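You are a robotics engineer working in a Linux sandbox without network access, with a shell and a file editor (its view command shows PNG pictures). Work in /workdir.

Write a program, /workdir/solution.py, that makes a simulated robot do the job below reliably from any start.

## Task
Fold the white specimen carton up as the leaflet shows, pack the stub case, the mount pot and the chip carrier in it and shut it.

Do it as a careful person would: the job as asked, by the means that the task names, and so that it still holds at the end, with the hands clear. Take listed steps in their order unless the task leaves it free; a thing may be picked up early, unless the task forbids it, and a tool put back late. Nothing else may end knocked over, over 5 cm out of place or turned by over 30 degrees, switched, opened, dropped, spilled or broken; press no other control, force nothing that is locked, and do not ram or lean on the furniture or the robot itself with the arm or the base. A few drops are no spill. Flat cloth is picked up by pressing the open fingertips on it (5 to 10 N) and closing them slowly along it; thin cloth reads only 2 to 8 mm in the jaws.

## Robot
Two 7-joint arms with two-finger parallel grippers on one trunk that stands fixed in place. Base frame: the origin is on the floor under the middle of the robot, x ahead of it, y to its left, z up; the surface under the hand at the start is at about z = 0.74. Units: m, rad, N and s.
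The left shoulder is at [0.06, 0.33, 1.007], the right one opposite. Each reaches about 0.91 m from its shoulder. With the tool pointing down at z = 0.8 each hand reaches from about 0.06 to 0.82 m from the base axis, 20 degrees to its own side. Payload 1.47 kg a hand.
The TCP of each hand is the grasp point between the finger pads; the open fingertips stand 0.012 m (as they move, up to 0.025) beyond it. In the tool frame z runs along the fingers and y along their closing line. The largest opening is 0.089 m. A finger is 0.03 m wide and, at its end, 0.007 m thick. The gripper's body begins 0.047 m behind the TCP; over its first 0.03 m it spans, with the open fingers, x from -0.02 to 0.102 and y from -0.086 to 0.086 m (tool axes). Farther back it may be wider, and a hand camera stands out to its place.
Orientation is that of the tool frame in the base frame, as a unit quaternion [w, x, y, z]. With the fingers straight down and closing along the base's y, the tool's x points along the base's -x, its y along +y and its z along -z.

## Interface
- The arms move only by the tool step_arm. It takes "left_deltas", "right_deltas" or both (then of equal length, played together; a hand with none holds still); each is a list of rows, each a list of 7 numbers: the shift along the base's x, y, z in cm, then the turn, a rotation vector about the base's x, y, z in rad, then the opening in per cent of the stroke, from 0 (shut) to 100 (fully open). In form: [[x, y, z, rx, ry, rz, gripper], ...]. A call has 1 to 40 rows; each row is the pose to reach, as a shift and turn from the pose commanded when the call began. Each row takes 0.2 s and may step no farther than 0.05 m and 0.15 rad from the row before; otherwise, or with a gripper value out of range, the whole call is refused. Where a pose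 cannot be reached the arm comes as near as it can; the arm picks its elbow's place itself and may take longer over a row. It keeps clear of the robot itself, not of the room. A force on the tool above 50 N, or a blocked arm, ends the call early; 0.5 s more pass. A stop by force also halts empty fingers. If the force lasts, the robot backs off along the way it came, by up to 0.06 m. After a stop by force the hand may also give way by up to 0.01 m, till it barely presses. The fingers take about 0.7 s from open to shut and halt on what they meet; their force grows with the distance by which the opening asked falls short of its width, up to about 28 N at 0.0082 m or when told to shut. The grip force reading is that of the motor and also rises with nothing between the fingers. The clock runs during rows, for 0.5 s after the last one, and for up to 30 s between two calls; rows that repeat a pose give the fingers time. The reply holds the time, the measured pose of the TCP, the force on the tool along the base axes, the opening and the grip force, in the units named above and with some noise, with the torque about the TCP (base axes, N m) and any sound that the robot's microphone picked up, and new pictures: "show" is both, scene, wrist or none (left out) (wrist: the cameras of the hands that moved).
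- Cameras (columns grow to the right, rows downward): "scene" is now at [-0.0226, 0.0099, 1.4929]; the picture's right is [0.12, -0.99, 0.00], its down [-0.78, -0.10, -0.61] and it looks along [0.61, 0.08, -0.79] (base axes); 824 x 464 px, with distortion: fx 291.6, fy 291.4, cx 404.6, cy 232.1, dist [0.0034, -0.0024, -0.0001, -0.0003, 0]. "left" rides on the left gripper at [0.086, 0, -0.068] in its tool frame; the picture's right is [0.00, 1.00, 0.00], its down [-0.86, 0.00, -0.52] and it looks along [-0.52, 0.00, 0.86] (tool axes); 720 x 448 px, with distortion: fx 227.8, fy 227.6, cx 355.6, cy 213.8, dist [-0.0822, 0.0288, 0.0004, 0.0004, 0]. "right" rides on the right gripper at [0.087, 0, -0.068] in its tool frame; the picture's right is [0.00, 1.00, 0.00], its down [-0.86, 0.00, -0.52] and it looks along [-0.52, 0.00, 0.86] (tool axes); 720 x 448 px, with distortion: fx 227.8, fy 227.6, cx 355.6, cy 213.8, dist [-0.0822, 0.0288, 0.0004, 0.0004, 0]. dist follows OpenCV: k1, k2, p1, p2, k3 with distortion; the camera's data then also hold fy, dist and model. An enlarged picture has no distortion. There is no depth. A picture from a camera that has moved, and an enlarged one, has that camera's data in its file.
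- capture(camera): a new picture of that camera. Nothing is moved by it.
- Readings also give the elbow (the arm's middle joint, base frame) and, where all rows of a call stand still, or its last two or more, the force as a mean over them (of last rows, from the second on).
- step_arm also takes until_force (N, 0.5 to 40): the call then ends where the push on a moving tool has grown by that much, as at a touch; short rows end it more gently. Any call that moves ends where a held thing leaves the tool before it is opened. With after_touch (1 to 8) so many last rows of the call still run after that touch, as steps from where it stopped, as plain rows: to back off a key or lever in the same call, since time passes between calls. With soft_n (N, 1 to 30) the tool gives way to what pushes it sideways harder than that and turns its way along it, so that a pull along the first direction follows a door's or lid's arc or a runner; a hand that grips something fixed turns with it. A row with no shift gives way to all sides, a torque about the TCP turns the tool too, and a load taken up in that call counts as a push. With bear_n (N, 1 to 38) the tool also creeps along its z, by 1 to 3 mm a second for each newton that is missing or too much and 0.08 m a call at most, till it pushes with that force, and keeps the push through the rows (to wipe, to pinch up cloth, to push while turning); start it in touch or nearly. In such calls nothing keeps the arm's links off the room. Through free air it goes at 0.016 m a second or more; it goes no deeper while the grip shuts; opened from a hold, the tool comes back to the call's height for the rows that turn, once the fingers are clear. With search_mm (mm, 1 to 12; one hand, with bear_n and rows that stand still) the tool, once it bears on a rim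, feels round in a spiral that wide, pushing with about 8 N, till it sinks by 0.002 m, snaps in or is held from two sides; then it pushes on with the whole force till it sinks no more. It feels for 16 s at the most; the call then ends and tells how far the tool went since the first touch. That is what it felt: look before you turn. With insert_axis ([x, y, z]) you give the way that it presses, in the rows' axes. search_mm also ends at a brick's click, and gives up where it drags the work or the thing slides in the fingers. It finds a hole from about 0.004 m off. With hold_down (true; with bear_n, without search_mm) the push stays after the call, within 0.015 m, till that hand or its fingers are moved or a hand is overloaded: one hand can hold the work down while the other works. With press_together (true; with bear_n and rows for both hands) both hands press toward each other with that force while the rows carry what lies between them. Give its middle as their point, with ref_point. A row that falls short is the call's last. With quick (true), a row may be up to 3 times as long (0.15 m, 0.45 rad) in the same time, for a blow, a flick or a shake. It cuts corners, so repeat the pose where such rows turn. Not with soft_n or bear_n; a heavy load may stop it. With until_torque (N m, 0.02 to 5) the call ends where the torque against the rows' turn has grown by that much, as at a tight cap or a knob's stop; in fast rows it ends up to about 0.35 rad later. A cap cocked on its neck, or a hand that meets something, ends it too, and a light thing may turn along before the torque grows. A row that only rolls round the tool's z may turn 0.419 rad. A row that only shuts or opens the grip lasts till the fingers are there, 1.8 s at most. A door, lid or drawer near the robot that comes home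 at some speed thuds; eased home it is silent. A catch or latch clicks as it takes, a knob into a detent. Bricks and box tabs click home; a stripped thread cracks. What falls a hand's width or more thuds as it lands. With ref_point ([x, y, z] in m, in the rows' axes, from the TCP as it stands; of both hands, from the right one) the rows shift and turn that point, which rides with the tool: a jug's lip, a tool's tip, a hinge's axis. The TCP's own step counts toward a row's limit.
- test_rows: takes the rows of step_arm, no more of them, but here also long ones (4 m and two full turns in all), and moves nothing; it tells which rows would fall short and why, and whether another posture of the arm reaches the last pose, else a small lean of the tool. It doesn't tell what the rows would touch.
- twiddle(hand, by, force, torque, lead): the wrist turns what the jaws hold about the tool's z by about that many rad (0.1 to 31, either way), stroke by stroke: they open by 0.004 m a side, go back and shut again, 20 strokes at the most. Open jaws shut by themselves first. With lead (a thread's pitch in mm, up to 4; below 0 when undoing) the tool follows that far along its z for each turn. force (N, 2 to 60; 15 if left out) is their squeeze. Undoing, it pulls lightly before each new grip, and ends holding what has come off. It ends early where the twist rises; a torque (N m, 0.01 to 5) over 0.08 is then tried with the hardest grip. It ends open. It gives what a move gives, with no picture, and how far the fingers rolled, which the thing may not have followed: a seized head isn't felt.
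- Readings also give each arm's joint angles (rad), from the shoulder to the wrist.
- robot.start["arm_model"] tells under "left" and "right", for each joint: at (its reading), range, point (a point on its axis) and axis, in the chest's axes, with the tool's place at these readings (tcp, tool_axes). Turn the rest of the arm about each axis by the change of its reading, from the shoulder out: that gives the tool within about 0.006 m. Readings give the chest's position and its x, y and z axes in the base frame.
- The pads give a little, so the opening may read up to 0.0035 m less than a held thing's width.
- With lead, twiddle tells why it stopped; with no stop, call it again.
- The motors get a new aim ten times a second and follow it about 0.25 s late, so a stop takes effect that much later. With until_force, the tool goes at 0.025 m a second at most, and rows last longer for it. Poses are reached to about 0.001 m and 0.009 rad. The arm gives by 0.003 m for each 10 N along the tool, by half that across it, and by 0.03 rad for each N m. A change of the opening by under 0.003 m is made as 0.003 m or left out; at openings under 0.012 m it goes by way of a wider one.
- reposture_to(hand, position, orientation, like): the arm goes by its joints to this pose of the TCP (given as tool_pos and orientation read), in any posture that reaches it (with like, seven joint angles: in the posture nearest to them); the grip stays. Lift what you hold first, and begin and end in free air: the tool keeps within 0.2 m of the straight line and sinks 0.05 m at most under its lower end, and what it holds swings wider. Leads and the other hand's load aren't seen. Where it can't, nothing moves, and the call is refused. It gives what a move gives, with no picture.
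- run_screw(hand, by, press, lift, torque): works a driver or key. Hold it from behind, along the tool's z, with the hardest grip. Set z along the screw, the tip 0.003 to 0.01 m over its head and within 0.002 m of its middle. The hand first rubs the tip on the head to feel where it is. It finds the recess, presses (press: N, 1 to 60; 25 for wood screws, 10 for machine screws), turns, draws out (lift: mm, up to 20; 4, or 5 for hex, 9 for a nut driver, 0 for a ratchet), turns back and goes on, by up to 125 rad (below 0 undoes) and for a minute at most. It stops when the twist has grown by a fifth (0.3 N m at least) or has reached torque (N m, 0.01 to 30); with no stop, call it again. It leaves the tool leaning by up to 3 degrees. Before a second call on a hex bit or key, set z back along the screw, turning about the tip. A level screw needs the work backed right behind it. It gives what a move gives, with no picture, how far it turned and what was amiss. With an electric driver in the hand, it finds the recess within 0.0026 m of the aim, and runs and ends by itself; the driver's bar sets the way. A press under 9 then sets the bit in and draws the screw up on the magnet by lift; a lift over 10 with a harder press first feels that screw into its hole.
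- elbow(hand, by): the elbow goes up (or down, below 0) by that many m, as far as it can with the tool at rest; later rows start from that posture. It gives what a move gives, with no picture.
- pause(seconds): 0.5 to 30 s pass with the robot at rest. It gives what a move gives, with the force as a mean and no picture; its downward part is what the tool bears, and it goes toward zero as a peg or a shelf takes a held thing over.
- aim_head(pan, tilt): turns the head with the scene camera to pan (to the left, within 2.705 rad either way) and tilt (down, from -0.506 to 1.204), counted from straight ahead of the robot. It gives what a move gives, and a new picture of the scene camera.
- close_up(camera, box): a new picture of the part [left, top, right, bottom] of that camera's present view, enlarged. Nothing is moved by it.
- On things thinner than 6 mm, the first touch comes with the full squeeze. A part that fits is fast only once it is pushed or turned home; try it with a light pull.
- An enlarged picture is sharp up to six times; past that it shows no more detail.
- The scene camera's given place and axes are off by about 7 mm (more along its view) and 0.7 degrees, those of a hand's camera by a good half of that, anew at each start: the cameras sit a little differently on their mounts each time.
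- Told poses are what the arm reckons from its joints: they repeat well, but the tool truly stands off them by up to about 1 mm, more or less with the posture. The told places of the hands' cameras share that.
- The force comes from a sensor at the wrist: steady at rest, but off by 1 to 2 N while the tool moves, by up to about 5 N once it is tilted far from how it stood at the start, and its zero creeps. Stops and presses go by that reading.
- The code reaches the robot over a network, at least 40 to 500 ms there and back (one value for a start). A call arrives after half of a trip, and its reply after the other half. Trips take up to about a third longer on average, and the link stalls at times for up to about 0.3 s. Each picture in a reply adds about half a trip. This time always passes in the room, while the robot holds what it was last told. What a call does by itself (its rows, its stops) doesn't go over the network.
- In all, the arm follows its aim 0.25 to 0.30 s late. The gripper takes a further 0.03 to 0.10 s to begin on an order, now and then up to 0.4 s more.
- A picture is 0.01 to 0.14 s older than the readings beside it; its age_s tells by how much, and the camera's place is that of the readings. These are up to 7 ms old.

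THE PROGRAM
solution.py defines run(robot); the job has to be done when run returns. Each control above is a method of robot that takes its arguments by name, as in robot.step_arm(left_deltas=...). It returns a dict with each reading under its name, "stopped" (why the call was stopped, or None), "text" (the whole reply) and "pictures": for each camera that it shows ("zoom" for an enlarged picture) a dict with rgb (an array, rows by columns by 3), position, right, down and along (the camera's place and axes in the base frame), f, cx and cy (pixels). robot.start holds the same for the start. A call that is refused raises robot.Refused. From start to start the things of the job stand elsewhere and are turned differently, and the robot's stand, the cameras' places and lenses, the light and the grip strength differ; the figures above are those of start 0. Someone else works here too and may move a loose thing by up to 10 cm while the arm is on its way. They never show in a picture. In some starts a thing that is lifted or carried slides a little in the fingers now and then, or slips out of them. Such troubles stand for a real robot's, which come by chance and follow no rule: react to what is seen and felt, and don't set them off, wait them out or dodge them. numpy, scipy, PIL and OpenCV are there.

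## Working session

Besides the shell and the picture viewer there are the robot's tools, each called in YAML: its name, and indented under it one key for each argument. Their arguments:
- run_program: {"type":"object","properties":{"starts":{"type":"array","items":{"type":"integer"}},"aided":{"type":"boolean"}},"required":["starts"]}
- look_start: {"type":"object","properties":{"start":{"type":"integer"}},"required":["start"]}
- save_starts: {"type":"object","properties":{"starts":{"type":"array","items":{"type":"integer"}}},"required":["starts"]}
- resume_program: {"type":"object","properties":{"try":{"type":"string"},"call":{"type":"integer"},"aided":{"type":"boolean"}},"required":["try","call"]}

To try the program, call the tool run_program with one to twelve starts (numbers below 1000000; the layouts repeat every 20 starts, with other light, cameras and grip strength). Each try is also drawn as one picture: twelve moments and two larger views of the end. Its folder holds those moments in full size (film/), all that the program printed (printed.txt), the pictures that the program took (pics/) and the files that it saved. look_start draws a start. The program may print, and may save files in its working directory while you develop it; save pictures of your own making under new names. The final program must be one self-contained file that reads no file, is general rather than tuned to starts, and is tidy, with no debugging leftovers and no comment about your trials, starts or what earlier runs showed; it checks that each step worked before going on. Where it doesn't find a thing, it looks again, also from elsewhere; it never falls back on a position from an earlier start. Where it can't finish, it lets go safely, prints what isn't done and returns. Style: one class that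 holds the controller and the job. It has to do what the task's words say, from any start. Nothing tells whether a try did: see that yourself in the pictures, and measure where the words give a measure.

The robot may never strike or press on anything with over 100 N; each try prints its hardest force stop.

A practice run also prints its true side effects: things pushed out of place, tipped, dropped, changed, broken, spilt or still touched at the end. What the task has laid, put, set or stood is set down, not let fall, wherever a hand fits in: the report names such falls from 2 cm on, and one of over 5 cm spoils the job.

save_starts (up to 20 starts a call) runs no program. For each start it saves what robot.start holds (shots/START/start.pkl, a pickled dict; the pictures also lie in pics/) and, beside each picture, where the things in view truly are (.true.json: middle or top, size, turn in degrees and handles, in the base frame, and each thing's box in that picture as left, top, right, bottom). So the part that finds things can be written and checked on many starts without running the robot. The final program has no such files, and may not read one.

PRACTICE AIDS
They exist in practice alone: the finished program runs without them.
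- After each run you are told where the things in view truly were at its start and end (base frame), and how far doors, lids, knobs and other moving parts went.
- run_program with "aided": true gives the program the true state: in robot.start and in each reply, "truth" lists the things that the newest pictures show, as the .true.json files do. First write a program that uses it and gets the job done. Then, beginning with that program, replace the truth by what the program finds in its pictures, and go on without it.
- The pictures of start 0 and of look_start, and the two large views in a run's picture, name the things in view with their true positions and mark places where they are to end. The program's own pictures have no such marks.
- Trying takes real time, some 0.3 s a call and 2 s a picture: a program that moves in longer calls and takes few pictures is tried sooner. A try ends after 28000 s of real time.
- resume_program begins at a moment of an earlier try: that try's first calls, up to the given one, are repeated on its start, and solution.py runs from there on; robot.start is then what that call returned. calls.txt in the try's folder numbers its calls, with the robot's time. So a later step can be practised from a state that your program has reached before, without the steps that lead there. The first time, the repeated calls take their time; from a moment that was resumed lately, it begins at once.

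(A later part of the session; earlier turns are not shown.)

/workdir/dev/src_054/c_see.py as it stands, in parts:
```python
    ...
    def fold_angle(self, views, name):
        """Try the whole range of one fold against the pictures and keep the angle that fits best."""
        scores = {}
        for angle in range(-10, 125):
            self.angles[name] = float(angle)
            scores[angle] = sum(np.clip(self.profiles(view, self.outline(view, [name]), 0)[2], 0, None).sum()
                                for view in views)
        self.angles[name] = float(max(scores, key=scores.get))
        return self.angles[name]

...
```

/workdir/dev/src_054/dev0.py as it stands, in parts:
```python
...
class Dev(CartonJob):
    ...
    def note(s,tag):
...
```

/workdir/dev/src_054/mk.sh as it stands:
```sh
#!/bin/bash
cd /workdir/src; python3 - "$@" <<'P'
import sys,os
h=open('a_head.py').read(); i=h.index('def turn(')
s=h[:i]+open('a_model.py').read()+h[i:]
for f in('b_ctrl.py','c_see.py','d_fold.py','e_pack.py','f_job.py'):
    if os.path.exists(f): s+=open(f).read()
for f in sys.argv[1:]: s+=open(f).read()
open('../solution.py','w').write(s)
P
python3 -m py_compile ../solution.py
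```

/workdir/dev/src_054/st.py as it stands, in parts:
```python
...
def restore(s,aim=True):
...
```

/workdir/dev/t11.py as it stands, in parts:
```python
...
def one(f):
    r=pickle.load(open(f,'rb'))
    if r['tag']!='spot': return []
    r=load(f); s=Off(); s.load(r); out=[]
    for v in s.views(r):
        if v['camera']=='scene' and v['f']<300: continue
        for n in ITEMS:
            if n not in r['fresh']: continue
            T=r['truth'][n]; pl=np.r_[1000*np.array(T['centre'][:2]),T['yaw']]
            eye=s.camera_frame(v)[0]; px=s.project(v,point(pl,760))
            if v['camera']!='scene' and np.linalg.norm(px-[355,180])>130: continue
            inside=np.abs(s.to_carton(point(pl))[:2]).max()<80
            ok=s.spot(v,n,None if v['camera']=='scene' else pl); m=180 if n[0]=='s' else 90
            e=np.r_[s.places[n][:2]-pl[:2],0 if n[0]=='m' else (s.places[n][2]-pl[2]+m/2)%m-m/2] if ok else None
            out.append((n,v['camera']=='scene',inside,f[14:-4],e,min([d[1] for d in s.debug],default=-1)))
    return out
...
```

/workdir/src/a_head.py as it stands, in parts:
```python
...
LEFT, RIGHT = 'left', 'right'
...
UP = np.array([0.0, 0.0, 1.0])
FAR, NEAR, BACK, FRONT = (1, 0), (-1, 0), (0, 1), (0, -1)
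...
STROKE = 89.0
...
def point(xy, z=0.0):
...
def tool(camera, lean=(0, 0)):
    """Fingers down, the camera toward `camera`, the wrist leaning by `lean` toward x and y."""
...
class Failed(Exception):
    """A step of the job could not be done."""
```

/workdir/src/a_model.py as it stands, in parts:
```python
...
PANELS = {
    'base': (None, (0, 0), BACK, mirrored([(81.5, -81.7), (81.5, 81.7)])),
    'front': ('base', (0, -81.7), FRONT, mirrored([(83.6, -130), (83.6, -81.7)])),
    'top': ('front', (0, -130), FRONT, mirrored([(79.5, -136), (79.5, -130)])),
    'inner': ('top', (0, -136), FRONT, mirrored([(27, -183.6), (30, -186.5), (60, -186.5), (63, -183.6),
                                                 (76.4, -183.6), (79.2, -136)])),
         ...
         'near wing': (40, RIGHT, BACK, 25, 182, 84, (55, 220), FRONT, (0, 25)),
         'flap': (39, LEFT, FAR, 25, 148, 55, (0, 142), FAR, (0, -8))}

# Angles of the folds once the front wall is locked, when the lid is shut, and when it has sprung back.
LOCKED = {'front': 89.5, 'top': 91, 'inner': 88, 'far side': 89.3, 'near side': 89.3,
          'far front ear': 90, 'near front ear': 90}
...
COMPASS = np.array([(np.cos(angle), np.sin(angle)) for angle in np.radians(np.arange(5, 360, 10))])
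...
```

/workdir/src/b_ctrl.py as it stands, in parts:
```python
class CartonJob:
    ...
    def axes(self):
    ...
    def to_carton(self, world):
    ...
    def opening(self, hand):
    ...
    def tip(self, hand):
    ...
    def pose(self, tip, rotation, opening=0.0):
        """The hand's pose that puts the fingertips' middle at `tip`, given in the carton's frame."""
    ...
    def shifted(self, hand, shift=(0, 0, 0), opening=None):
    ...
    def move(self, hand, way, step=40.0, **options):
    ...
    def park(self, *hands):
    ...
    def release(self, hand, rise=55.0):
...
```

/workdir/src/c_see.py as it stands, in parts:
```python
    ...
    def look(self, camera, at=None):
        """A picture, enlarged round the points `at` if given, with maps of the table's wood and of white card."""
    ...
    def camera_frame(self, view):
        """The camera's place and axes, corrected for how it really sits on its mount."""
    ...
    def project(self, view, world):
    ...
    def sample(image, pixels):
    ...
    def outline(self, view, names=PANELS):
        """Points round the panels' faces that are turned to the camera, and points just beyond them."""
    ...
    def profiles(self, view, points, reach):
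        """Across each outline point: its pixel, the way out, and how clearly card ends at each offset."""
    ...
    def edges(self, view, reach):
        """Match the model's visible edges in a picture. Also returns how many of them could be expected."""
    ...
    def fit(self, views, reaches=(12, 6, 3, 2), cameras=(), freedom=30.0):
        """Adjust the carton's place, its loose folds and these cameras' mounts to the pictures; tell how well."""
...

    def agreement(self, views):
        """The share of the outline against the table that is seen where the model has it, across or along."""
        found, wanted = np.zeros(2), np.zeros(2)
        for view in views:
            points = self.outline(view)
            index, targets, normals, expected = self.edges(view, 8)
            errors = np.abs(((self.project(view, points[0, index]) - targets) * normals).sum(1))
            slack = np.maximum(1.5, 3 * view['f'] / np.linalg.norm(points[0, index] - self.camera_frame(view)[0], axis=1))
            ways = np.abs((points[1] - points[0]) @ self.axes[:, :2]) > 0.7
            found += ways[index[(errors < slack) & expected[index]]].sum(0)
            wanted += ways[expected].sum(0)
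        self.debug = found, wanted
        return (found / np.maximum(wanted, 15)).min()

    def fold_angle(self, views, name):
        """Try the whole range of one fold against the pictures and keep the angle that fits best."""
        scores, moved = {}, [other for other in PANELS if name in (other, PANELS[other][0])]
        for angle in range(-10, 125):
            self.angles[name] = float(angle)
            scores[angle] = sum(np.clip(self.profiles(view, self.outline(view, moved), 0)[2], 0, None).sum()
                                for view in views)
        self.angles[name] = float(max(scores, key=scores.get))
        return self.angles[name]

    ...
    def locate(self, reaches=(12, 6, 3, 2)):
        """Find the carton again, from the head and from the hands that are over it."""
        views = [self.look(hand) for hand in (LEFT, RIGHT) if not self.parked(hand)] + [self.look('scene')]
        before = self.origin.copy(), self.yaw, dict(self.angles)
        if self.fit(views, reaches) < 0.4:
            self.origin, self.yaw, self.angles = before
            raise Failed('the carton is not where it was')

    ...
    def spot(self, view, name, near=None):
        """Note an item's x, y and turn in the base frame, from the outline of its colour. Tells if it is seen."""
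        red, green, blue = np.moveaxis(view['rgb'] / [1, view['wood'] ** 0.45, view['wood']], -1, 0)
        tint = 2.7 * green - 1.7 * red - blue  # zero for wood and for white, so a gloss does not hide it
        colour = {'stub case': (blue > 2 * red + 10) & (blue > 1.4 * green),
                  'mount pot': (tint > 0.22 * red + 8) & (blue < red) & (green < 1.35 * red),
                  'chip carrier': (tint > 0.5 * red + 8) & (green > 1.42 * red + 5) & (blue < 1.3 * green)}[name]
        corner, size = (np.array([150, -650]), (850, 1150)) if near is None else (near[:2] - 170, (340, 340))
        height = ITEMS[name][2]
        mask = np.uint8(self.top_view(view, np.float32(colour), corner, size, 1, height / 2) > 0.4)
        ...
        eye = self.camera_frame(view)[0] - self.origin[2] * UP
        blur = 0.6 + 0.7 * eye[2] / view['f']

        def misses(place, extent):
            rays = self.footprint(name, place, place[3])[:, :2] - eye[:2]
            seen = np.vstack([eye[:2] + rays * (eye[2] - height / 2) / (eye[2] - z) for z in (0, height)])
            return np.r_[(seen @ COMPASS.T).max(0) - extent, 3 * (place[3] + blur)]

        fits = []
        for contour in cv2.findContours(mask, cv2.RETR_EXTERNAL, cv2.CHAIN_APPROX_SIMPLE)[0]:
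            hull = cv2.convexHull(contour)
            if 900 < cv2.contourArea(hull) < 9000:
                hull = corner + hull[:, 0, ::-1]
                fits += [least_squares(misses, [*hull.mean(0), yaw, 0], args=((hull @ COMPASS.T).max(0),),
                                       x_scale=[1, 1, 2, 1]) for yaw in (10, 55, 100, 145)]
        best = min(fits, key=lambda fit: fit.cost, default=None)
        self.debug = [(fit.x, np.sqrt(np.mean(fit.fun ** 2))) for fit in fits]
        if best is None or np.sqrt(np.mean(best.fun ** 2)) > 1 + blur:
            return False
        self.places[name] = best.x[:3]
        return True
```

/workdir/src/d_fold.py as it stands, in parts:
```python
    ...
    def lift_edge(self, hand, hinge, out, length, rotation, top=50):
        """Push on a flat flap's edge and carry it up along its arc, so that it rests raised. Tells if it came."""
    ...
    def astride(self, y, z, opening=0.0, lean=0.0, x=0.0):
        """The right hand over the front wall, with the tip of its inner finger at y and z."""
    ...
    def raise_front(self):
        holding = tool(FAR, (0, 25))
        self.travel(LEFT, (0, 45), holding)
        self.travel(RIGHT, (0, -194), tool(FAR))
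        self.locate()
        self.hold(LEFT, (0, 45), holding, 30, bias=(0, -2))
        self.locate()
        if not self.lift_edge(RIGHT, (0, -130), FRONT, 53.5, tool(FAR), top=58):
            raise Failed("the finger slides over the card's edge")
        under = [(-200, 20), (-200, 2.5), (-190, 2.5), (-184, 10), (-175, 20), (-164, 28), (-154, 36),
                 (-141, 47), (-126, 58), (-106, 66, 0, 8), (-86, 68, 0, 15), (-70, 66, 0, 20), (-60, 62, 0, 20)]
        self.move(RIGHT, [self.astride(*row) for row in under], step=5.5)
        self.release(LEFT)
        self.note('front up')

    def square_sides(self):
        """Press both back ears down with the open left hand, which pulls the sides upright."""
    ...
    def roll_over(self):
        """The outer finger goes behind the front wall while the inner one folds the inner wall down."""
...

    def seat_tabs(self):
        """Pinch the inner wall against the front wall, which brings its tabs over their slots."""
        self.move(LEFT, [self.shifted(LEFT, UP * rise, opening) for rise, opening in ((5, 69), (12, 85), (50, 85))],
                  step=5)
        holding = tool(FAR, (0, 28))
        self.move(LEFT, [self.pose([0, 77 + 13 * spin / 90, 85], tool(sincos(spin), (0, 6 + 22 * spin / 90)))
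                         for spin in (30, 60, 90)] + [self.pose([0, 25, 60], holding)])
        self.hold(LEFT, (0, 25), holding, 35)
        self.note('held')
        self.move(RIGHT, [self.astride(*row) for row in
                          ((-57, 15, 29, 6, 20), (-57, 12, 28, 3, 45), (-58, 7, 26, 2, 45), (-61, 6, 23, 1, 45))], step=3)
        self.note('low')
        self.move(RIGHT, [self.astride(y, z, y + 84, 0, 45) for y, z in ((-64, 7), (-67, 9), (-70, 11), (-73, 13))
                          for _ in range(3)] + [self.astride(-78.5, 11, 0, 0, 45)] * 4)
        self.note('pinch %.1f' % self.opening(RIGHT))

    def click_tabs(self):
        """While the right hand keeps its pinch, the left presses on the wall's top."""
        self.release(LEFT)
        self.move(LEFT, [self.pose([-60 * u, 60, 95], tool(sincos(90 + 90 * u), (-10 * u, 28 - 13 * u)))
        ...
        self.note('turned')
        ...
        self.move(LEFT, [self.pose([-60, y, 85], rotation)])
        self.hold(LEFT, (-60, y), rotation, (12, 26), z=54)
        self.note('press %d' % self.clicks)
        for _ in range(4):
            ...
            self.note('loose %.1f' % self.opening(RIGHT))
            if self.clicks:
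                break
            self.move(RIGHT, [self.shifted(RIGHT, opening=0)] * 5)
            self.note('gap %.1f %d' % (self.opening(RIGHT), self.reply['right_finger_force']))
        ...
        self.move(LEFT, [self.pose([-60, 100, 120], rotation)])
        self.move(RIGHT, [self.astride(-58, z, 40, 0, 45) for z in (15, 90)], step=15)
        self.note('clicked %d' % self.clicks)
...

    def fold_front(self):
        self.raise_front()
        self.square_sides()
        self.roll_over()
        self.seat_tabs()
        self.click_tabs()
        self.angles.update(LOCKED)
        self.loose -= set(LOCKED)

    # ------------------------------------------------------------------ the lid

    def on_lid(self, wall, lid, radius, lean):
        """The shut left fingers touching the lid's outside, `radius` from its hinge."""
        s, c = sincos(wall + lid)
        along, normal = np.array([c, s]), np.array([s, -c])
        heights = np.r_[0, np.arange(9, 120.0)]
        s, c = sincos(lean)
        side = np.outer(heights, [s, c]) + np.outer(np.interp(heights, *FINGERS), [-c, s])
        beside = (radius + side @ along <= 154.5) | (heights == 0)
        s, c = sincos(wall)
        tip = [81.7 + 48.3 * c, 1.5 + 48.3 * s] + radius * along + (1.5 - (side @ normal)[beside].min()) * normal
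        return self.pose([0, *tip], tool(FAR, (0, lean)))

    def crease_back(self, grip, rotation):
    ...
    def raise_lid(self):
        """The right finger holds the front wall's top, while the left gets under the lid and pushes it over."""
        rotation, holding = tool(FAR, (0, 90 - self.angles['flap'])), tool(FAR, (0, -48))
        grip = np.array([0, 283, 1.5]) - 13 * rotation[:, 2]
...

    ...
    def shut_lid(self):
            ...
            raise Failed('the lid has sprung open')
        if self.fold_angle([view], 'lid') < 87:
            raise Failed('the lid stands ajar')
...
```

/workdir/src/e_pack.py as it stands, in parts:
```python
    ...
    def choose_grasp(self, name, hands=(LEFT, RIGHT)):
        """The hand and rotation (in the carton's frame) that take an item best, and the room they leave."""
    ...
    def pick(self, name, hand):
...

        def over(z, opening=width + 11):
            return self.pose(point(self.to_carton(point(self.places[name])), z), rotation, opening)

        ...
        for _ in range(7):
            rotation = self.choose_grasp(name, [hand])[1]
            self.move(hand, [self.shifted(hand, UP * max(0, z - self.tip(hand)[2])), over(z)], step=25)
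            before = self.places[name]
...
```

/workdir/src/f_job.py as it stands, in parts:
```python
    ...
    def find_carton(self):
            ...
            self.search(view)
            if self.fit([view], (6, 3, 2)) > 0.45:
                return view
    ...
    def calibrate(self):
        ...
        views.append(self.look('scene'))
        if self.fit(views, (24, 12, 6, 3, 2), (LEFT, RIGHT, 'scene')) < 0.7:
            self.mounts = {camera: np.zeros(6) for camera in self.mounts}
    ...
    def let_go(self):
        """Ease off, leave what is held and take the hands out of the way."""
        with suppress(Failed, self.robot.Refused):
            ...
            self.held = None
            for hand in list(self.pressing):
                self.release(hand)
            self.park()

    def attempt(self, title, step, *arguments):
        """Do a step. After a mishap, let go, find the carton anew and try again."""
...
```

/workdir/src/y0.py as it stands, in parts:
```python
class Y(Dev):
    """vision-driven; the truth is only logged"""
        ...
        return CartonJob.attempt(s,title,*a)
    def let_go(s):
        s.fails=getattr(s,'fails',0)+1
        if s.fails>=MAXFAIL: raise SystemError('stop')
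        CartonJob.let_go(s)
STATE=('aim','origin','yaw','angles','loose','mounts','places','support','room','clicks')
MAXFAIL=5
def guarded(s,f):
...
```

```bash
cd /workdir/src; python3 - <<'E'
def sub(f,a,b,n=1):
    s=open(f).read(); assert s.count(a)>=1,(f,a); open(f,'w').write(s.replace(a,b) if n==0 else s.replace(a,b,n))
def cut(f,a,b,new):
    s=open(f).read(); i=s.index(a); j=s.index(b,i); open(f,'w').write(s[:i]+new+s[j:])
cut('c_see.py','    def agreement(self','    def fold_angle','''    def agreement(self, views):
        """How much of the outline is seen, against how much lies on bare table, across or along the carton."""
        found, missed = np.zeros(2), np.zeros(2)
        for view in views:
            points = self.outline(view)
            pixels, normals, _, _ = self.profiles(view, points, 0)
            index, targets, _, expected = self.edges(view, 8)
            errors = np.full(len(pixels), np.inf)
            errors[index] = np.linalg.norm(pixels[index] - targets, axis=1)
            scale = view['f'] / np.linalg.norm(points[0] - self.camera_frame(view)[0], axis=1)
            seen = errors < np.maximum(1.5, 3 * scale)
            bare = self.sample(view['table'], (pixels - 3 * normals)[None])[0] > 0.5
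            ways = np.abs((points[1] - points[0]) @ self.axes[:, :2]) > 0.7
            found += ways[expected & seen].sum(0)
            missed += ways[expected & bare & ~seen].sum(0)
        return (found / np.maximum(found + missed, 15)).min()

''')
sub('c_see.py',"self.fit(views, reaches) < 0.4","self.fit(views, reaches) < 0.55")
sub('f_job.py',"(6, 3, 2)) > 0.45","(6, 3, 2)) > 0.62")
sub('f_job.py',"'scene')) < 0.7:","'scene')) < 0.85:")
sub('c_see.py',"scores, moved = {}, [other for other in PANELS if name in (other, PANELS[other][0])]","scores = {}\n        moved = [name] + [other for other in PANELS if PANELS[other][0] == name and not self.angles[other]]")
sub('c_see.py','''        fits = []
        for contour''','''        def labelled(place):
            pixels = self.project(view, point(place, self.origin[2] + height) + 9 * np.c_[COMPASS, np.zeros(36)])[None]
            return np.percentile(self.sample(view['card'], pixels) / (self.sample(view['red'], pixels) + 8), 75) > 0.7

        fits = []
        for contour''')
sub('c_see.py',"best = min(fits, key","best = min((fit for fit in fits if labelled(fit.x)), key")
sub('c_see.py',"from the outline of its colour. Tells if it is seen.","from its colour and white label. Tells if it is seen.")
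sub('a_model.py',"148, 55,","148, 45,")
sub('d_fold.py',"rotation, holding = tool(FAR, (0, 90 - self.angles['flap'])), tool(FAR, (0, -48))","rotation, holding = tool(FAR, (0, 18)), tool(FAR, (0, -48))")
sub('d_fold.py',"'lid') < 87","'lid') < 85")
# picking: look from beside the item when it is not seen
cut('e_pack.py',"        z = 110\n","        rotation = self.choose_grasp(name, [hand])[1]\n        self.move(hand, [over(55), over(30)]",'''        z, share = 110, 1
        for _ in range(7):
            rotation = self.choose_grasp(name, [hand])[1]
            self.move(hand, [self.shifted(hand, UP * max(0, z - self.tip(hand)[2])), over(z, share=share)], step=25)
            before = self.places[name]
            seen = self.spot(self.look(hand), name, before)
            still = seen and np.linalg.norm((self.places[name] - before)[:2]) < 8
            self.note('seen %s' % np.round(self.places[name] - before)[:2])
            if still and z < 100:
                break
            if not seen and share < 1:
                raise Failed(f'the {name} is not where it was')
            z, share = (55, 1) if still else (110, 1) if seen else (130, 0.7)
        else:
            raise Failed(f'the {name} does not stay in one place')
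''')
sub('e_pack.py','''        def over(z, opening=width + 11):
            return self.pose(point(self.to_carton(point(self.places[name])), z), rotation, opening)''','''        def over(z, opening=width + 11, share=1.0):
            """Over the item, or only that share of the way from the carton to it."""
            return self.pose(point(share * self.to_carton(point(self.places[name])), z), rotation, opening)''')
# front wall
sub('d_fold.py',"        if not self.lift_edge(RIGHT, (0, -130)","        if self.angles['front'] < 20 and not self.lift_edge(RIGHT, (0, -130)")
cut('d_fold.py','    def seat_tabs(self)',"        self.move(RIGHT, [self.astride(*row) for row in\n                          ((-57, 15, 29",'''    def hold_base(self):
        holding = tool(FAR, (0, 28))
        self.move(LEFT, [self.pose([0, y, z], holding) for y, z in ((90, 85), (25, 60))])
        self.hold(LEFT, (0, 25), holding, 35)
        self.note('held')

    def seat_tabs(self):
        """Pinch the inner wall against the front wall, which brings its tabs over their slots."""
''')
sub('d_fold.py',"        self.hold(LEFT, (-60, y), rotation, (12, 26), z=54)\n","        with suppress(Failed):  # a miss shows in that nothing clicks\n            self.hold(LEFT, (-60, y), rotation, (12, 26), z=54)\n")
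sub('d_fold.py',"            if self.clicks:\n                break\n","            if self.clicks > 1:\n                break\n")
cut('d_fold.py',"        self.move(RIGHT, [self.astride(-58, z, 40","        self.angles.update(LOCKED)",'''
    def fold_front(self):
        self.clicks = 0
        self.raise_front()
        self.angles.update(UNLOCKED)
        self.loose |= set(UNLOCKED)
        self.square_sides()
        self.roll_over()
        self.move(LEFT, [self.shifted(LEFT, UP * rise, opening) for rise, opening in ((5, 69), (12, 85), (50, 85))],
                  step=5)
        self.hold_base()
        for _ in range(3):
            self.seat_tabs()
            self.click_tabs()
            if self.clicks > 1:
                break
            self.hold_base()
        self.move(RIGHT, [self.astride(-58, z, 40, 0, 45) for z in (15, 90)], step=15)
        self.note('clicked %d' % self.clicks)
        if not self.clicks:
            raise Failed('the tabs did not click')
        self.let_go()
''')
sub('a_model.py',"# Angles of the folds once the front wall is locked, when the lid is shut, and when it has sprung back.\n","# Angles of the folds with the front wall sprung back or locked, and with the lid shut or sprung back.\nUNLOCKED = {'front': 45, 'top': 50, 'inner': 55}\n")
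sub('f_job.py','''            for hand in list(self.pressing):
                self.release(hand)
            self.park()
''','''            for hand in sorted((LEFT, RIGHT), key=self.pressing.__contains__):
                if hand in self.pressing:
                    self.release(hand)
                elif self.opening(hand) > self.aim[hand][2] + 2:
                    self.move(hand, [self.shifted(hand, opening=min(STROKE, self.opening(hand) + 20))] * 3)
                self.park(hand)
''')
sub('f_job.py','"""Ease off, leave what is held and take the hands out of the way."""','"""Put back what is held and take the hands away, last the one that holds the carton down."""')
sub('y0.py',"""    def let_go(s):
        s.fails=getattr(s,'fails',0)+1
        if s.fails>=MAXFAIL: raise SystemError('stop')
        CartonJob.let_go(s)
""","")
open('y2.py','w').write('''
class Z(Y):
    skips=3
    def hold(s,hand,xy,rotation,forces,*a,**k):
        if k.get('z')==54 and s.skips: s.skips-=1; raise Failed('skip')
        Y.hold(s,hand,xy,rotation,forces,*a,**k)
def run(robot):
    s=Z(robot); restore(s)
    def f():
        s.attempt('front',s.fold_front); s.locate()
    guarded(s,f)
''')
E
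grep "^#" ../runs/055_start1/log.txt | tr '\n' ' '; cd ../dev; python3 t11.py 055 | cut -c1-200
```

```text
# find the blank and lay it out c0 # fold the far side c42 # fold the near side c68 # fold the front ears c96 # fold the back ears c130 # roll the front wall over and lock its tabs c163 # fold the lid's far wing c215 # fold the lid's near wing c243 # fold the lid's flap c271 # pack the stub case c299 # pack the mount pot c322 # pack the chip carrier c350 # shut the lid c371 ('chip carrier', False, np.False_) 34 rms [1.  1.2 1. ] max [1.6 2.  2.3] fit 0.8 miss [('5_0/39', -1.0), ('5_1/43', 5.8), ('5_6/39', 3.1)]
('chip carrier', False, np.True_) 6 rms [0.7 2.8 0.6] max [1.1 4.3 1.2] fit 0.9 miss []
('chip carrier', True, np.False_) 29 rms [2.2 1.2 1.7] max [4.3 3.  4.7] fit 0.8 miss []
('mount pot', False, np.False_) 28 rms [3.5 3.9 0. ] max [17.5 19.9  0. ] fit 0.8 miss []
('mount pot', False, np.True_) 12 rms [0.6 2.3 0. ] max [1.1 5.3 0. ] fit 0.8 miss []
('mount pot', True, np.False_) 27 rms [1.2 0.9 0. ] max [1.9 1.6 0. ] fit 0.9 miss [('5_1/03', 2.6), ('5_10/03', 2.5), ('5_10/43', 2.5), ('5_10/47', 2.5), ('5_10/51', 2.5), ('5_2/04', 1.7), ('5_4/03',
('mount pot', True, np.True_) 2 rms [3.6 0.9 0. ] max [4.4 1.  0. ] fit 1.0 miss []
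('stub case', False, np.False_) 16 rms [0.6 0.7 0.6] max [1.6 1.4 1.1] fit 0.8 miss []
('stub case', False, np.True_) 20 rms [2.4 2.2 0.8] max [3.7 3.8 1.8] fit 0.9 miss [('5_0/42', 2.9)]
('stub case', True, np.False_) 15 rms [1.7 0.8 1.5] max [3.3 1.4 3.3] fit 0.9 miss []
('stub case', True, np.True_) 14 rms [2.2 1.2 0.8] max [3.9 1.9 1.6] fit 0.9 miss []
mount pot False False 055_start1/rec040 [17. 20.  0.] 0.6
```

```bash
cd /workdir/dev; sed -i "s/    for v in s.views(r):/    for k,v in zip(r['pics'],s.views(r)):/; s/if v\['camera'\]=='scene' and v\['f'\]<300: continue/if k.startswith('scene'): continue/" t11.py; python3 t11.py | grep -E "', True" | cut -c1-200; python3 embed.py 055_start1 163; ../src/mk.sh dev0.py y0.py st.py y2.py
```

```text
('chip carrier', True, np.False_) 25 rms [1.1 1.3 0.7] max [2.1 3.  1.5] fit 0.8 miss []
('chip carrier', True, np.True_) 4 rms [2.6 1.9 1.6] max [3.4 2.3 2.4] fit 0.6 miss []
('mount pot', True, np.False_) 23 rms [1.  0.9 0. ] max [1.9 2.  0. ] fit 0.7 miss []
('mount pot', True, np.True_) 6 rms [2.2 1.8 0. ] max [3.1 2.7 0. ] fit 1.3 miss [('4_8/65', 2.3), ('4_9/57', 3.7)]
('stub case', True, np.False_) 17 rms [0.6 0.9 0.8] max [1.3 1.7 1.5] fit 0.7 miss []
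('stub case', True, np.True_) 12 rms [2.2 1.8 1. ] max [5.4 2.9 3.3] fit 0.8 miss []
```

resume_program:
  try: "055_start1"
  call: 163
  aided: true

```text
start 1: the program ran to its end; ended at 470 s after 93 calls; force stops 0; side effects: none; picture: runs/056_start1/film.png
truly, at the start (base frame, m): white specimen carton middle [0.428, 0.057, 0.741], turned -11.0 degrees; stub case middle [0.67, 0.15, 0.75], turned 135.0 degrees; white specimen carton inside top [0.428, 0.059, 0.743], turned -11.0 degrees; mount pot middle [0.644, -0.021, 0.75], turned 17.0 degrees; chip carrier middle [0.652, -0.13, 0.749], turned 96.0 degrees; white specimen carton lid middle [0.466, 0.26, 0.741], turned to 0.0 degrees (shut 90.0, open 0.0); white specimen carton inner wall middle [0.399, -0.1, 0.741], turned to 0.0 degrees (shut 90.0, open 0.0); white specimen carton back wall middle [0.448, 0.161, 0.741], turned to 0.0 degrees (shut 90.0, open 0.0); white specimen carton right lid wing middle [0.56, 0.246, 0.741], turned to 0.0 degrees (shut 90.0, open 0.0); white specimen carton wall top middle [0.404, -0.074, 0.741], turned to 0.0 degrees (shut 90.0, open 0.0); white specimen carton left lid wing middle [0.373, 0.281, 0.741], turned to 0.0 degrees (shut 90.0, open 0.0); white specimen carton front wall middle [0.409, -0.047, 0.741], turned to -0.0 degrees (shut 90.0, open 0.0); white specimen carton lid flap middle [0.483, 0.354, 0.741], turned to -0.0 degrees (shut 90.0, open 0.0); white specimen carton right front ear middle [0.512, -0.068, 0.741], turned to -0.0 degrees (shut 90.0, open 0.0); white specimen carton right back ear middle [0.551, 0.141, 0.741], turned to 0.0 degrees (shut 90.0, open 0.0); white specimen carton left back ear middle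 [0.344, 0.18, 0.741], turned to 0.0 degrees (shut 90.0, open 0.0)
truly, at the end (base frame, m): white specimen carton middle [0.455, -0.089, 0.742], turned -1.0 degrees; stub case middle [0.67, 0.15, 0.75], turned 135.0 degrees; white specimen carton inside top [0.455, -0.088, 0.743], turned -1.0 degrees; mount pot middle [0.644, -0.021, 0.75], turned 17.0 degrees; chip carrier middle [0.652, -0.13, 0.749], turned 96.0 degrees; white specimen carton left front ear middle [0.4, -0.166, 0.766], turned to 89.6 degrees (shut 90.0, open 0.0); white specimen carton wall top middle [0.453, -0.168, 0.79], turned to 80.0 degrees (shut 90.0, open 0.0); white specimen carton lid flap middle [0.462, 0.213, 0.742], turned to 0.1 degrees (shut 90.0, open 0.0); white specimen carton front wall middle [0.453, -0.171, 0.766], turned to 89.5 degrees (shut 90.0, open 0.0); white specimen carton inner wall middle [0.453, -0.164, 0.767], turned to 99.0 degrees (shut 90.0, open 0.0); white specimen carton right front ear middle [0.506, -0.169, 0.766], turned to 89.6 degrees (shut 90.0, open 0.0); new target middle [0.59, -0.42, 0.759], turned -90.0 degrees; white specimen carton left lid wing middle [0.364, 0.122, 0.742], turned to 0.0 degrees (shut 90.0, open 0.0); white specimen carton left side middle [0.373, -0.087, 0.766], turned to 88.7 degrees (shut 90.0, open 0.0); white specimen carton lid middle [0.46, 0.117, 0.741], turned to 0.0 degrees (shut 90.0, open 0.0); white specimen carton right side middle [0.537, -0.091, 0.766], turned to 88.7 degrees (shut 90.0, open 0.0)
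truly, parts that move: white specimen carton lid turns from 90 (shut) to 0 (open) degrees: 0 at the start, -0.1 to 1.3 on the way, 0 at the end; white specimen carton inner wall turns from 90 (shut) to 0 (open) degrees: 0 at the start, 0 to 109.7 on the way, 99 at the end; white specimen carton back wall turns from 90 (shut) to 0 (open) degrees: 0 at the start, -1.8 to 0.2 on the way, -0 at the end; white specimen carton right lid wing turns from 90 (shut) to 0 (open) degrees: 0 at the start, 0 to 0 on the way, 0 at the end; white specimen carton wall top turns from 90 (shut) to 0 (open) degrees: 0 at the start, -0.1 to 97.1 on the way, 80 at the end; white specimen carton left lid wing turns from 90 (shut) to 0 (open) degrees: 0 at the start, 0 to 0.1 on the way, 0 at the end; white specimen carton front wall turns from 90 (shut) to 0 (open) degrees: -0 at the start, -2 to 91.9 on the way, 89.5 at the end; white specimen carton lid flap turns from 90 (shut) to 0 (open) degrees: -0 at the start, -0 to 0.1 on the way, 0.1 at the end
```

```bash
cd /workdir; cat runs/056_start1/log.txt | tail -60; wc -l src/*.py
```

```text
# front c163
  fit r1 q1.00 [-0.5, -0.9, -0.0] 
  fit r2 q0.99 [-0.2, -1.2, -0.2] 
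front up    c187 t313 L[-3,47,54] F[0,0,0] w0 R[1,-60,63] F[-1,-1,3] w0 | -0,-1,-0.2 t0 ns=72 fs=72 nfe=111 ffe=111 nbe=94 fbe=94 fw=92 wt=52 iw=6
squared     c189 t321 L[1,76,44] F[0,1,4] w58 R[1,-60,62] F[-1,-2,2] w0 | -0,-0,-0.3 t0 ns=86 fs=88 nfe=93 ffe=92 nbe=94 fbe=95 fw=91 wt=55 iw=7
closed      c190 t324 L[0,76,43] F[0,0,3] w58 R[1,-51,54] F[1,0,2] w0 | -0,1,-0.3 t0 ns=89 fs=89 nfe=89 ffe=89 nbe=96 fbe=96 fw=88 wt=81 iw=8
opened      c191 t326 L[0,76,43] F[0,0,3] w58 R[1,-70,59] F[1,1,3] w42 | -0,1,-0.3 t0 ns=89 fs=89 nfe=89 ffe=89 nbe=96 fbe=96 fw=86 wt=85 iw=8
tilted      c192 t329 L[0,76,43] F[0,0,3] w58 R[1,-66,39] F[-2,-1,2] w45 | -0,1,-0.3 t0 ns=89 fs=89 nfe=92 ffe=90 nbe=96 fbe=96 fw=90 wt=85 iw=8
  !stop stopped in row 12 (right hand): the held thing left the tool; the commanded pose is now the measured one
150         c194 t334 L[0,76,43] F[0,0,1] w58 R[1,-71,20] F[1,2,3] w27 | -0,1,-0.3 t0 ns=90 fs=90 nfe=90 ffe=90 nbe=95 fbe=96 fw=90 wt=97 iw=52
held        c200 t346 L[1,23,3] F[0,-2,33] w0 R[1,-72,20] F[1,-2,0] w28 | -1,-3,-0.3 t0 ns=90 fs=90 nfe=90 ffe=90 nbe=94 fbe=94 fw=89 wt=96 iw=50
low         c201 t352 L[1,23,3] F[1,-1,35] w0 R[43,-73,12] F[-4,-3,8] w25 | -0,-3,-0.2 t0 ns=90 fs=90 nfe=90 ffe=90 nbe=94 fbe=94 fw=89 wt=96 iw=63
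pinch 9.2   c202 t356 L[1,24,3] F[0,0,36] w0 R[44,-81,13] F[-2,-2,-5] w9 | -0,-3,0.0 t0 ns=88 fs=88 nfe=90 ffe=90 nbe=94 fbe=94 fw=90 wt=70 iw=110
turned      c204 t362 L[-61,59,95] F[0,0,0] w0 R[45,-79,14] F[1,0,0] w9 | 1,-1,0.2 t0 ns=88 fs=88 nfe=90 ffe=90 nbe=94 fbe=94 fw=90 wt=71 iw=110
press 0     c205 t364 L[-60,-80,85] F[-1,0,0] w0 R[45,-80,14] F[1,0,-1] w9 | 1,-1,0.2 t0 ns=88 fs=88 nfe=90 ffe=90 nbe=94 fbe=94 fw=90 wt=71 iw=110
loose 13.2  c206 t365 L[-60,-79,85] F[0,0,0] w0 R[45,-80,14] F[1,0,0] w13 | 1,-2,0.3 t0 ns=88 fs=88 nfe=90 ffe=90 nbe=94 fbe=94 fw=90 wt=72 iw=106
gap 9.2 27  c207 t367 L[-60,-79,85] F[0,0,0] w0 R[45,-79,14] F[1,0,0] w9 | 1,-1,0.2 t0 ns=88 fs=88 nfe=90 ffe=90 nbe=94 fbe=94 fw=90 wt=73 iw=107
loose 13.2  c208 t368 L[-60,-79,85] F[0,0,0] w0 R[45,-79,14] F[1,0,0] w13 | 1,-2,0.3 t0 ns=88 fs=88 nfe=90 ffe=90 nbe=94 fbe=94 fw=90 wt=73 iw=105
gap 9.2 27  c209 t370 L[-60,-79,85] F[0,0,0] w0 R[45,-79,14] F[1,0,0] w9 | 1,-1,0.2 t0 ns=88 fs=88 nfe=90 ffe=90 nbe=94 fbe=94 fw=90 wt=74 iw=106
loose 13.2  c210 t372 L[-60,-79,85] F[0,0,0] w0 R[45,-79,14] F[1,0,0] w13 | 1,-2,0.3 t0 ns=88 fs=88 nfe=90 ffe=90 nbe=94 fbe=94 fw=90 wt=74 iw=104
gap 9.2 26  c211 t374 L[-60,-79,85] F[0,0,0] w0 R[45,-80,14] F[1,0,0] w9 | 1,-1,0.2 t0 ns=89 fs=89 nfe=90 ffe=90 nbe=94 fbe=94 fw=90 wt=75 iw=105
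loose 13.2  c212 t375 L[-60,-79,85] F[0,0,0] w0 R[45,-80,14] F[1,0,0] w13 | 1,-2,0.2 t0 ns=88 fs=88 nfe=90 ffe=90 nbe=94 fbe=94 fw=90 wt=76 iw=103
gap 9.2 27  c213 t377 L[-60,-79,85] F[0,0,0] w0 R[45,-79,14] F[1,0,0] w9 | 1,-1,0.2 t0 ns=88 fs=88 nfe=90 ffe=90 nbe=94 fbe=94 fw=90 wt=76 iw=104
free        c214 t378 L[-60,-79,85] F[0,0,0] w0 R[45,-79,15] F[1,0,0] w22 | 1,-2,0.2 t0 ns=89 fs=89 nfe=90 ffe=90 nbe=94 fbe=94 fw=90 wt=76 iw=103
held        c221 t392 L[2,23,3] F[1,-1,35] w0 R[45,-79,15] F[1,0,0] w22 | 4,-4,0.3 t0 ns=89 fs=89 nfe=90 ffe=90 nbe=94 fbe=94 fw=90 wt=76 iw=102
low         c222 t397 L[2,24,3] F[1,0,36] w0 R[46,-74,11] F[1,-4,3] w24 | 4,-4,0.3 t0 ns=89 fs=89 nfe=90 ffe=90 nbe=94 fbe=94 fw=90 wt=77 iw=102
pinch 9.2   c223 t401 L[2,24,3] F[1,-1,35] w0 R[45,-82,15] F[-2,-6,2] w9 | 4,-4,0.3 t0 ns=89 fs=89 nfe=90 ffe=90 nbe=94 fbe=94 fw=90 wt=77 iw=103
turned      c225 t408 L[-60,59,96] F[0,0,0] w0 R[45,-80,15] F[1,0,1] w9 | 4,-2,0.2 t0 ns=89 fs=89 nfe=90 ffe=90 nbe=94 fbe=94 fw=90 wt=77 iw=103
press 0     c226 t409 L[-60,-80,85] F[0,1,0] w0 R[45,-80,15] F[1,0,0] w9 | 4,-1,0.2 t0 ns=89 fs=89 nfe=90 ffe=90 nbe=94 fbe=94 fw=90 wt=77 iw=103
loose 13.2  c227 t410 L[-60,-80,86] F[0,0,0] w0 R[45,-80,15] F[1,0,0] w13 | 4,-2,0.2 t0 ns=89 fs=89 nfe=90 ffe=90 nbe=94 fbe=94 fw=90 wt=77 iw=102
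gap 9.7 26  c228 t412 L[-60,-80,86] F[0,0,0] w0 R[45,-80,15] F[1,0,1] w10 | 4,-2,0.2 t0 ns=89 fs=89 nfe=90 ffe=90 nbe=94 fbe=94 fw=90 wt=78 iw=102
loose 13.2  c229 t414 L[-60,-80,86] F[0,0,0] w0 R[45,-80,15] F[1,0,0] w13 | 4,-2,0.2 t0 ns=89 fs=89 nfe=90 ffe=90 nbe=94 fbe=94 fw=90 wt=78 iw=101
gap 9.7 27  c230 t415 L[-60,-80,86] F[0,0,0] w0 R[45,-80,15] F[1,0,0] w10 | 4,-2,0.3 t0 ns=89 fs=89 nfe=90 ffe=90 nbe=94 fbe=94 fw=90 wt=79 iw=102
loose 13.2  c231 t417 L[-60,-80,86] F[0,0,0] w0 R[45,-80,15] F[1,0,0] w13 | 4,-2,0.2 t0 ns=89 fs=89 nfe=90 ffe=90 nbe=94 fbe=94 fw=90 wt=79 iw=100
gap 9.7 26  c232 t418 L[-60,-80,86] F[0,0,0] w0 R[45,-80,15] F[1,0,0] w10 | 4,-2,0.2 t0 ns=89 fs=89 nfe=90 ffe=90 nbe=94 fbe=94 fw=90 wt=79 iw=101
loose 13.2  c233 t420 L[-60,-80,86] F[0,0,0] w0 R[45,-80,15] F[1,0,0] w13 | 4,-2,0.2 t0 ns=89 fs=89 nfe=90 ffe=90 nbe=94 fbe=94 fw=90 wt=79 iw=100
gap 9.7 27  c234 t422 L[-60,-80,86] F[0,0,0] w0 R[45,-80,14] F[1,0,0] w10 | 4,-2,0.2 t0 ns=89 fs=89 nfe=90 ffe=90 nbe=94 fbe=94 fw=90 wt=80 iw=101
free        c235 t423 L[-60,-80,86] F[0,0,0] w0 R[45,-80,15] F[1,0,0] w22 | 4,-2,0.2 t0 ns=89 fs=89 nfe=90 ffe=90 nbe=94 fbe=94 fw=90 wt=80 iw=99
held        c242 t436 L[2,24,3] F[1,-1,33] w0 R[45,-79,15] F[1,0,1] w22 | 7,-5,0.1 t0 ns=89 fs=89 nfe=90 ffe=90 nbe=94 fbe=94 fw=90 wt=80 iw=99
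low         c243 t442 L[2,24,3] F[1,-1,34] w0 R[45,-75,11] F[0,-4,3] w23 | 7,-5,0.1 t0 ns=89 fs=89 nfe=90 ffe=90 nbe=94 fbe=94 fw=90 wt=80 iw=99
  ! heard: click, click
pinch 9.7   c244 t445 L[2,24,3] F[0,0,34] w0 R[44,-82,14] F[-1,-6,1] w10 | 7,-4,0.1 t0 ns=89 fs=89 nfe=90 ffe=90 nbe=94 fbe=94 fw=90 wt=80 iw=100
turned      c246 t453 L[-60,60,96] F[0,1,0] w0 R[45,-79,14] F[1,0,0] w10 | 8,-1,0.1 t0 ns=89 fs=89 nfe=90 ffe=90 nbe=94 fbe=94 fw=90 wt=80 iw=100
press 2     c247 t455 L[-60,-78,86] F[0,0,0] w0 R[45,-79,14] F[1,0,0] w10 | 8,-1,0.1 t0 ns=89 fs=89 nfe=90 ffe=90 nbe=94 fbe=94 fw=90 wt=80 iw=100
loose 13.2  c248 t457 L[-60,-78,86] F[0,0,0] w0 R[45,-79,15] F[1,0,0] w13 | 8,-2,0.1 t0 ns=89 fs=89 nfe=90 ffe=90 nbe=94 fbe=94 fw=90 wt=80 iw=99
free        c249 t458 L[-60,-78,86] F[0,0,0] w0 R[45,-79,15] F[1,0,0] w22 | 8,-2,0.1 t0 ns=89 fs=89 nfe=90 ffe=90 nbe=94 fbe=94 fw=90 wt=80 iw=99
clicked 2   c252 t464 L[-60,100,120] F[0,0,0] w0 R[45,-79,93] F[1,0,0] w40 | 8,-2,0.1 t0 ns=89 fs=89 nfe=90 ffe=90 nbe=94 fbe=94 fw=90 wt=80 iw=99
  fit r3 q1.00 [-0.6, -0.5, 0.0] wt+11 iw-11
end         c256 t470 L[-136,456,180] F[0,0,0] w0 R[-119,-284,179] F[0,0,0] w40 | -1,-1,0.0 t0 ns=89 fs=89 nfe=90 ffe=90 nbe~94 fbe~94 fw=90 wt=80 iw=99
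real 494
   49 src/a_head.py
   78 src/a_model.py
  225 src/b_ctrl.py
  272 src/c_see.py
  326 src/d_fold.py
   48 src/dev0.py
  131 src/e_pack.py
  154 src/f_job.py
    6 src/st.py
   19 src/x0.py
   34 src/x1.py
   17 src/x2.py
    8 src/x3.py
   45 src/y0.py
   16 src/y1.py
   11 src/y2.py
 1439 total
```

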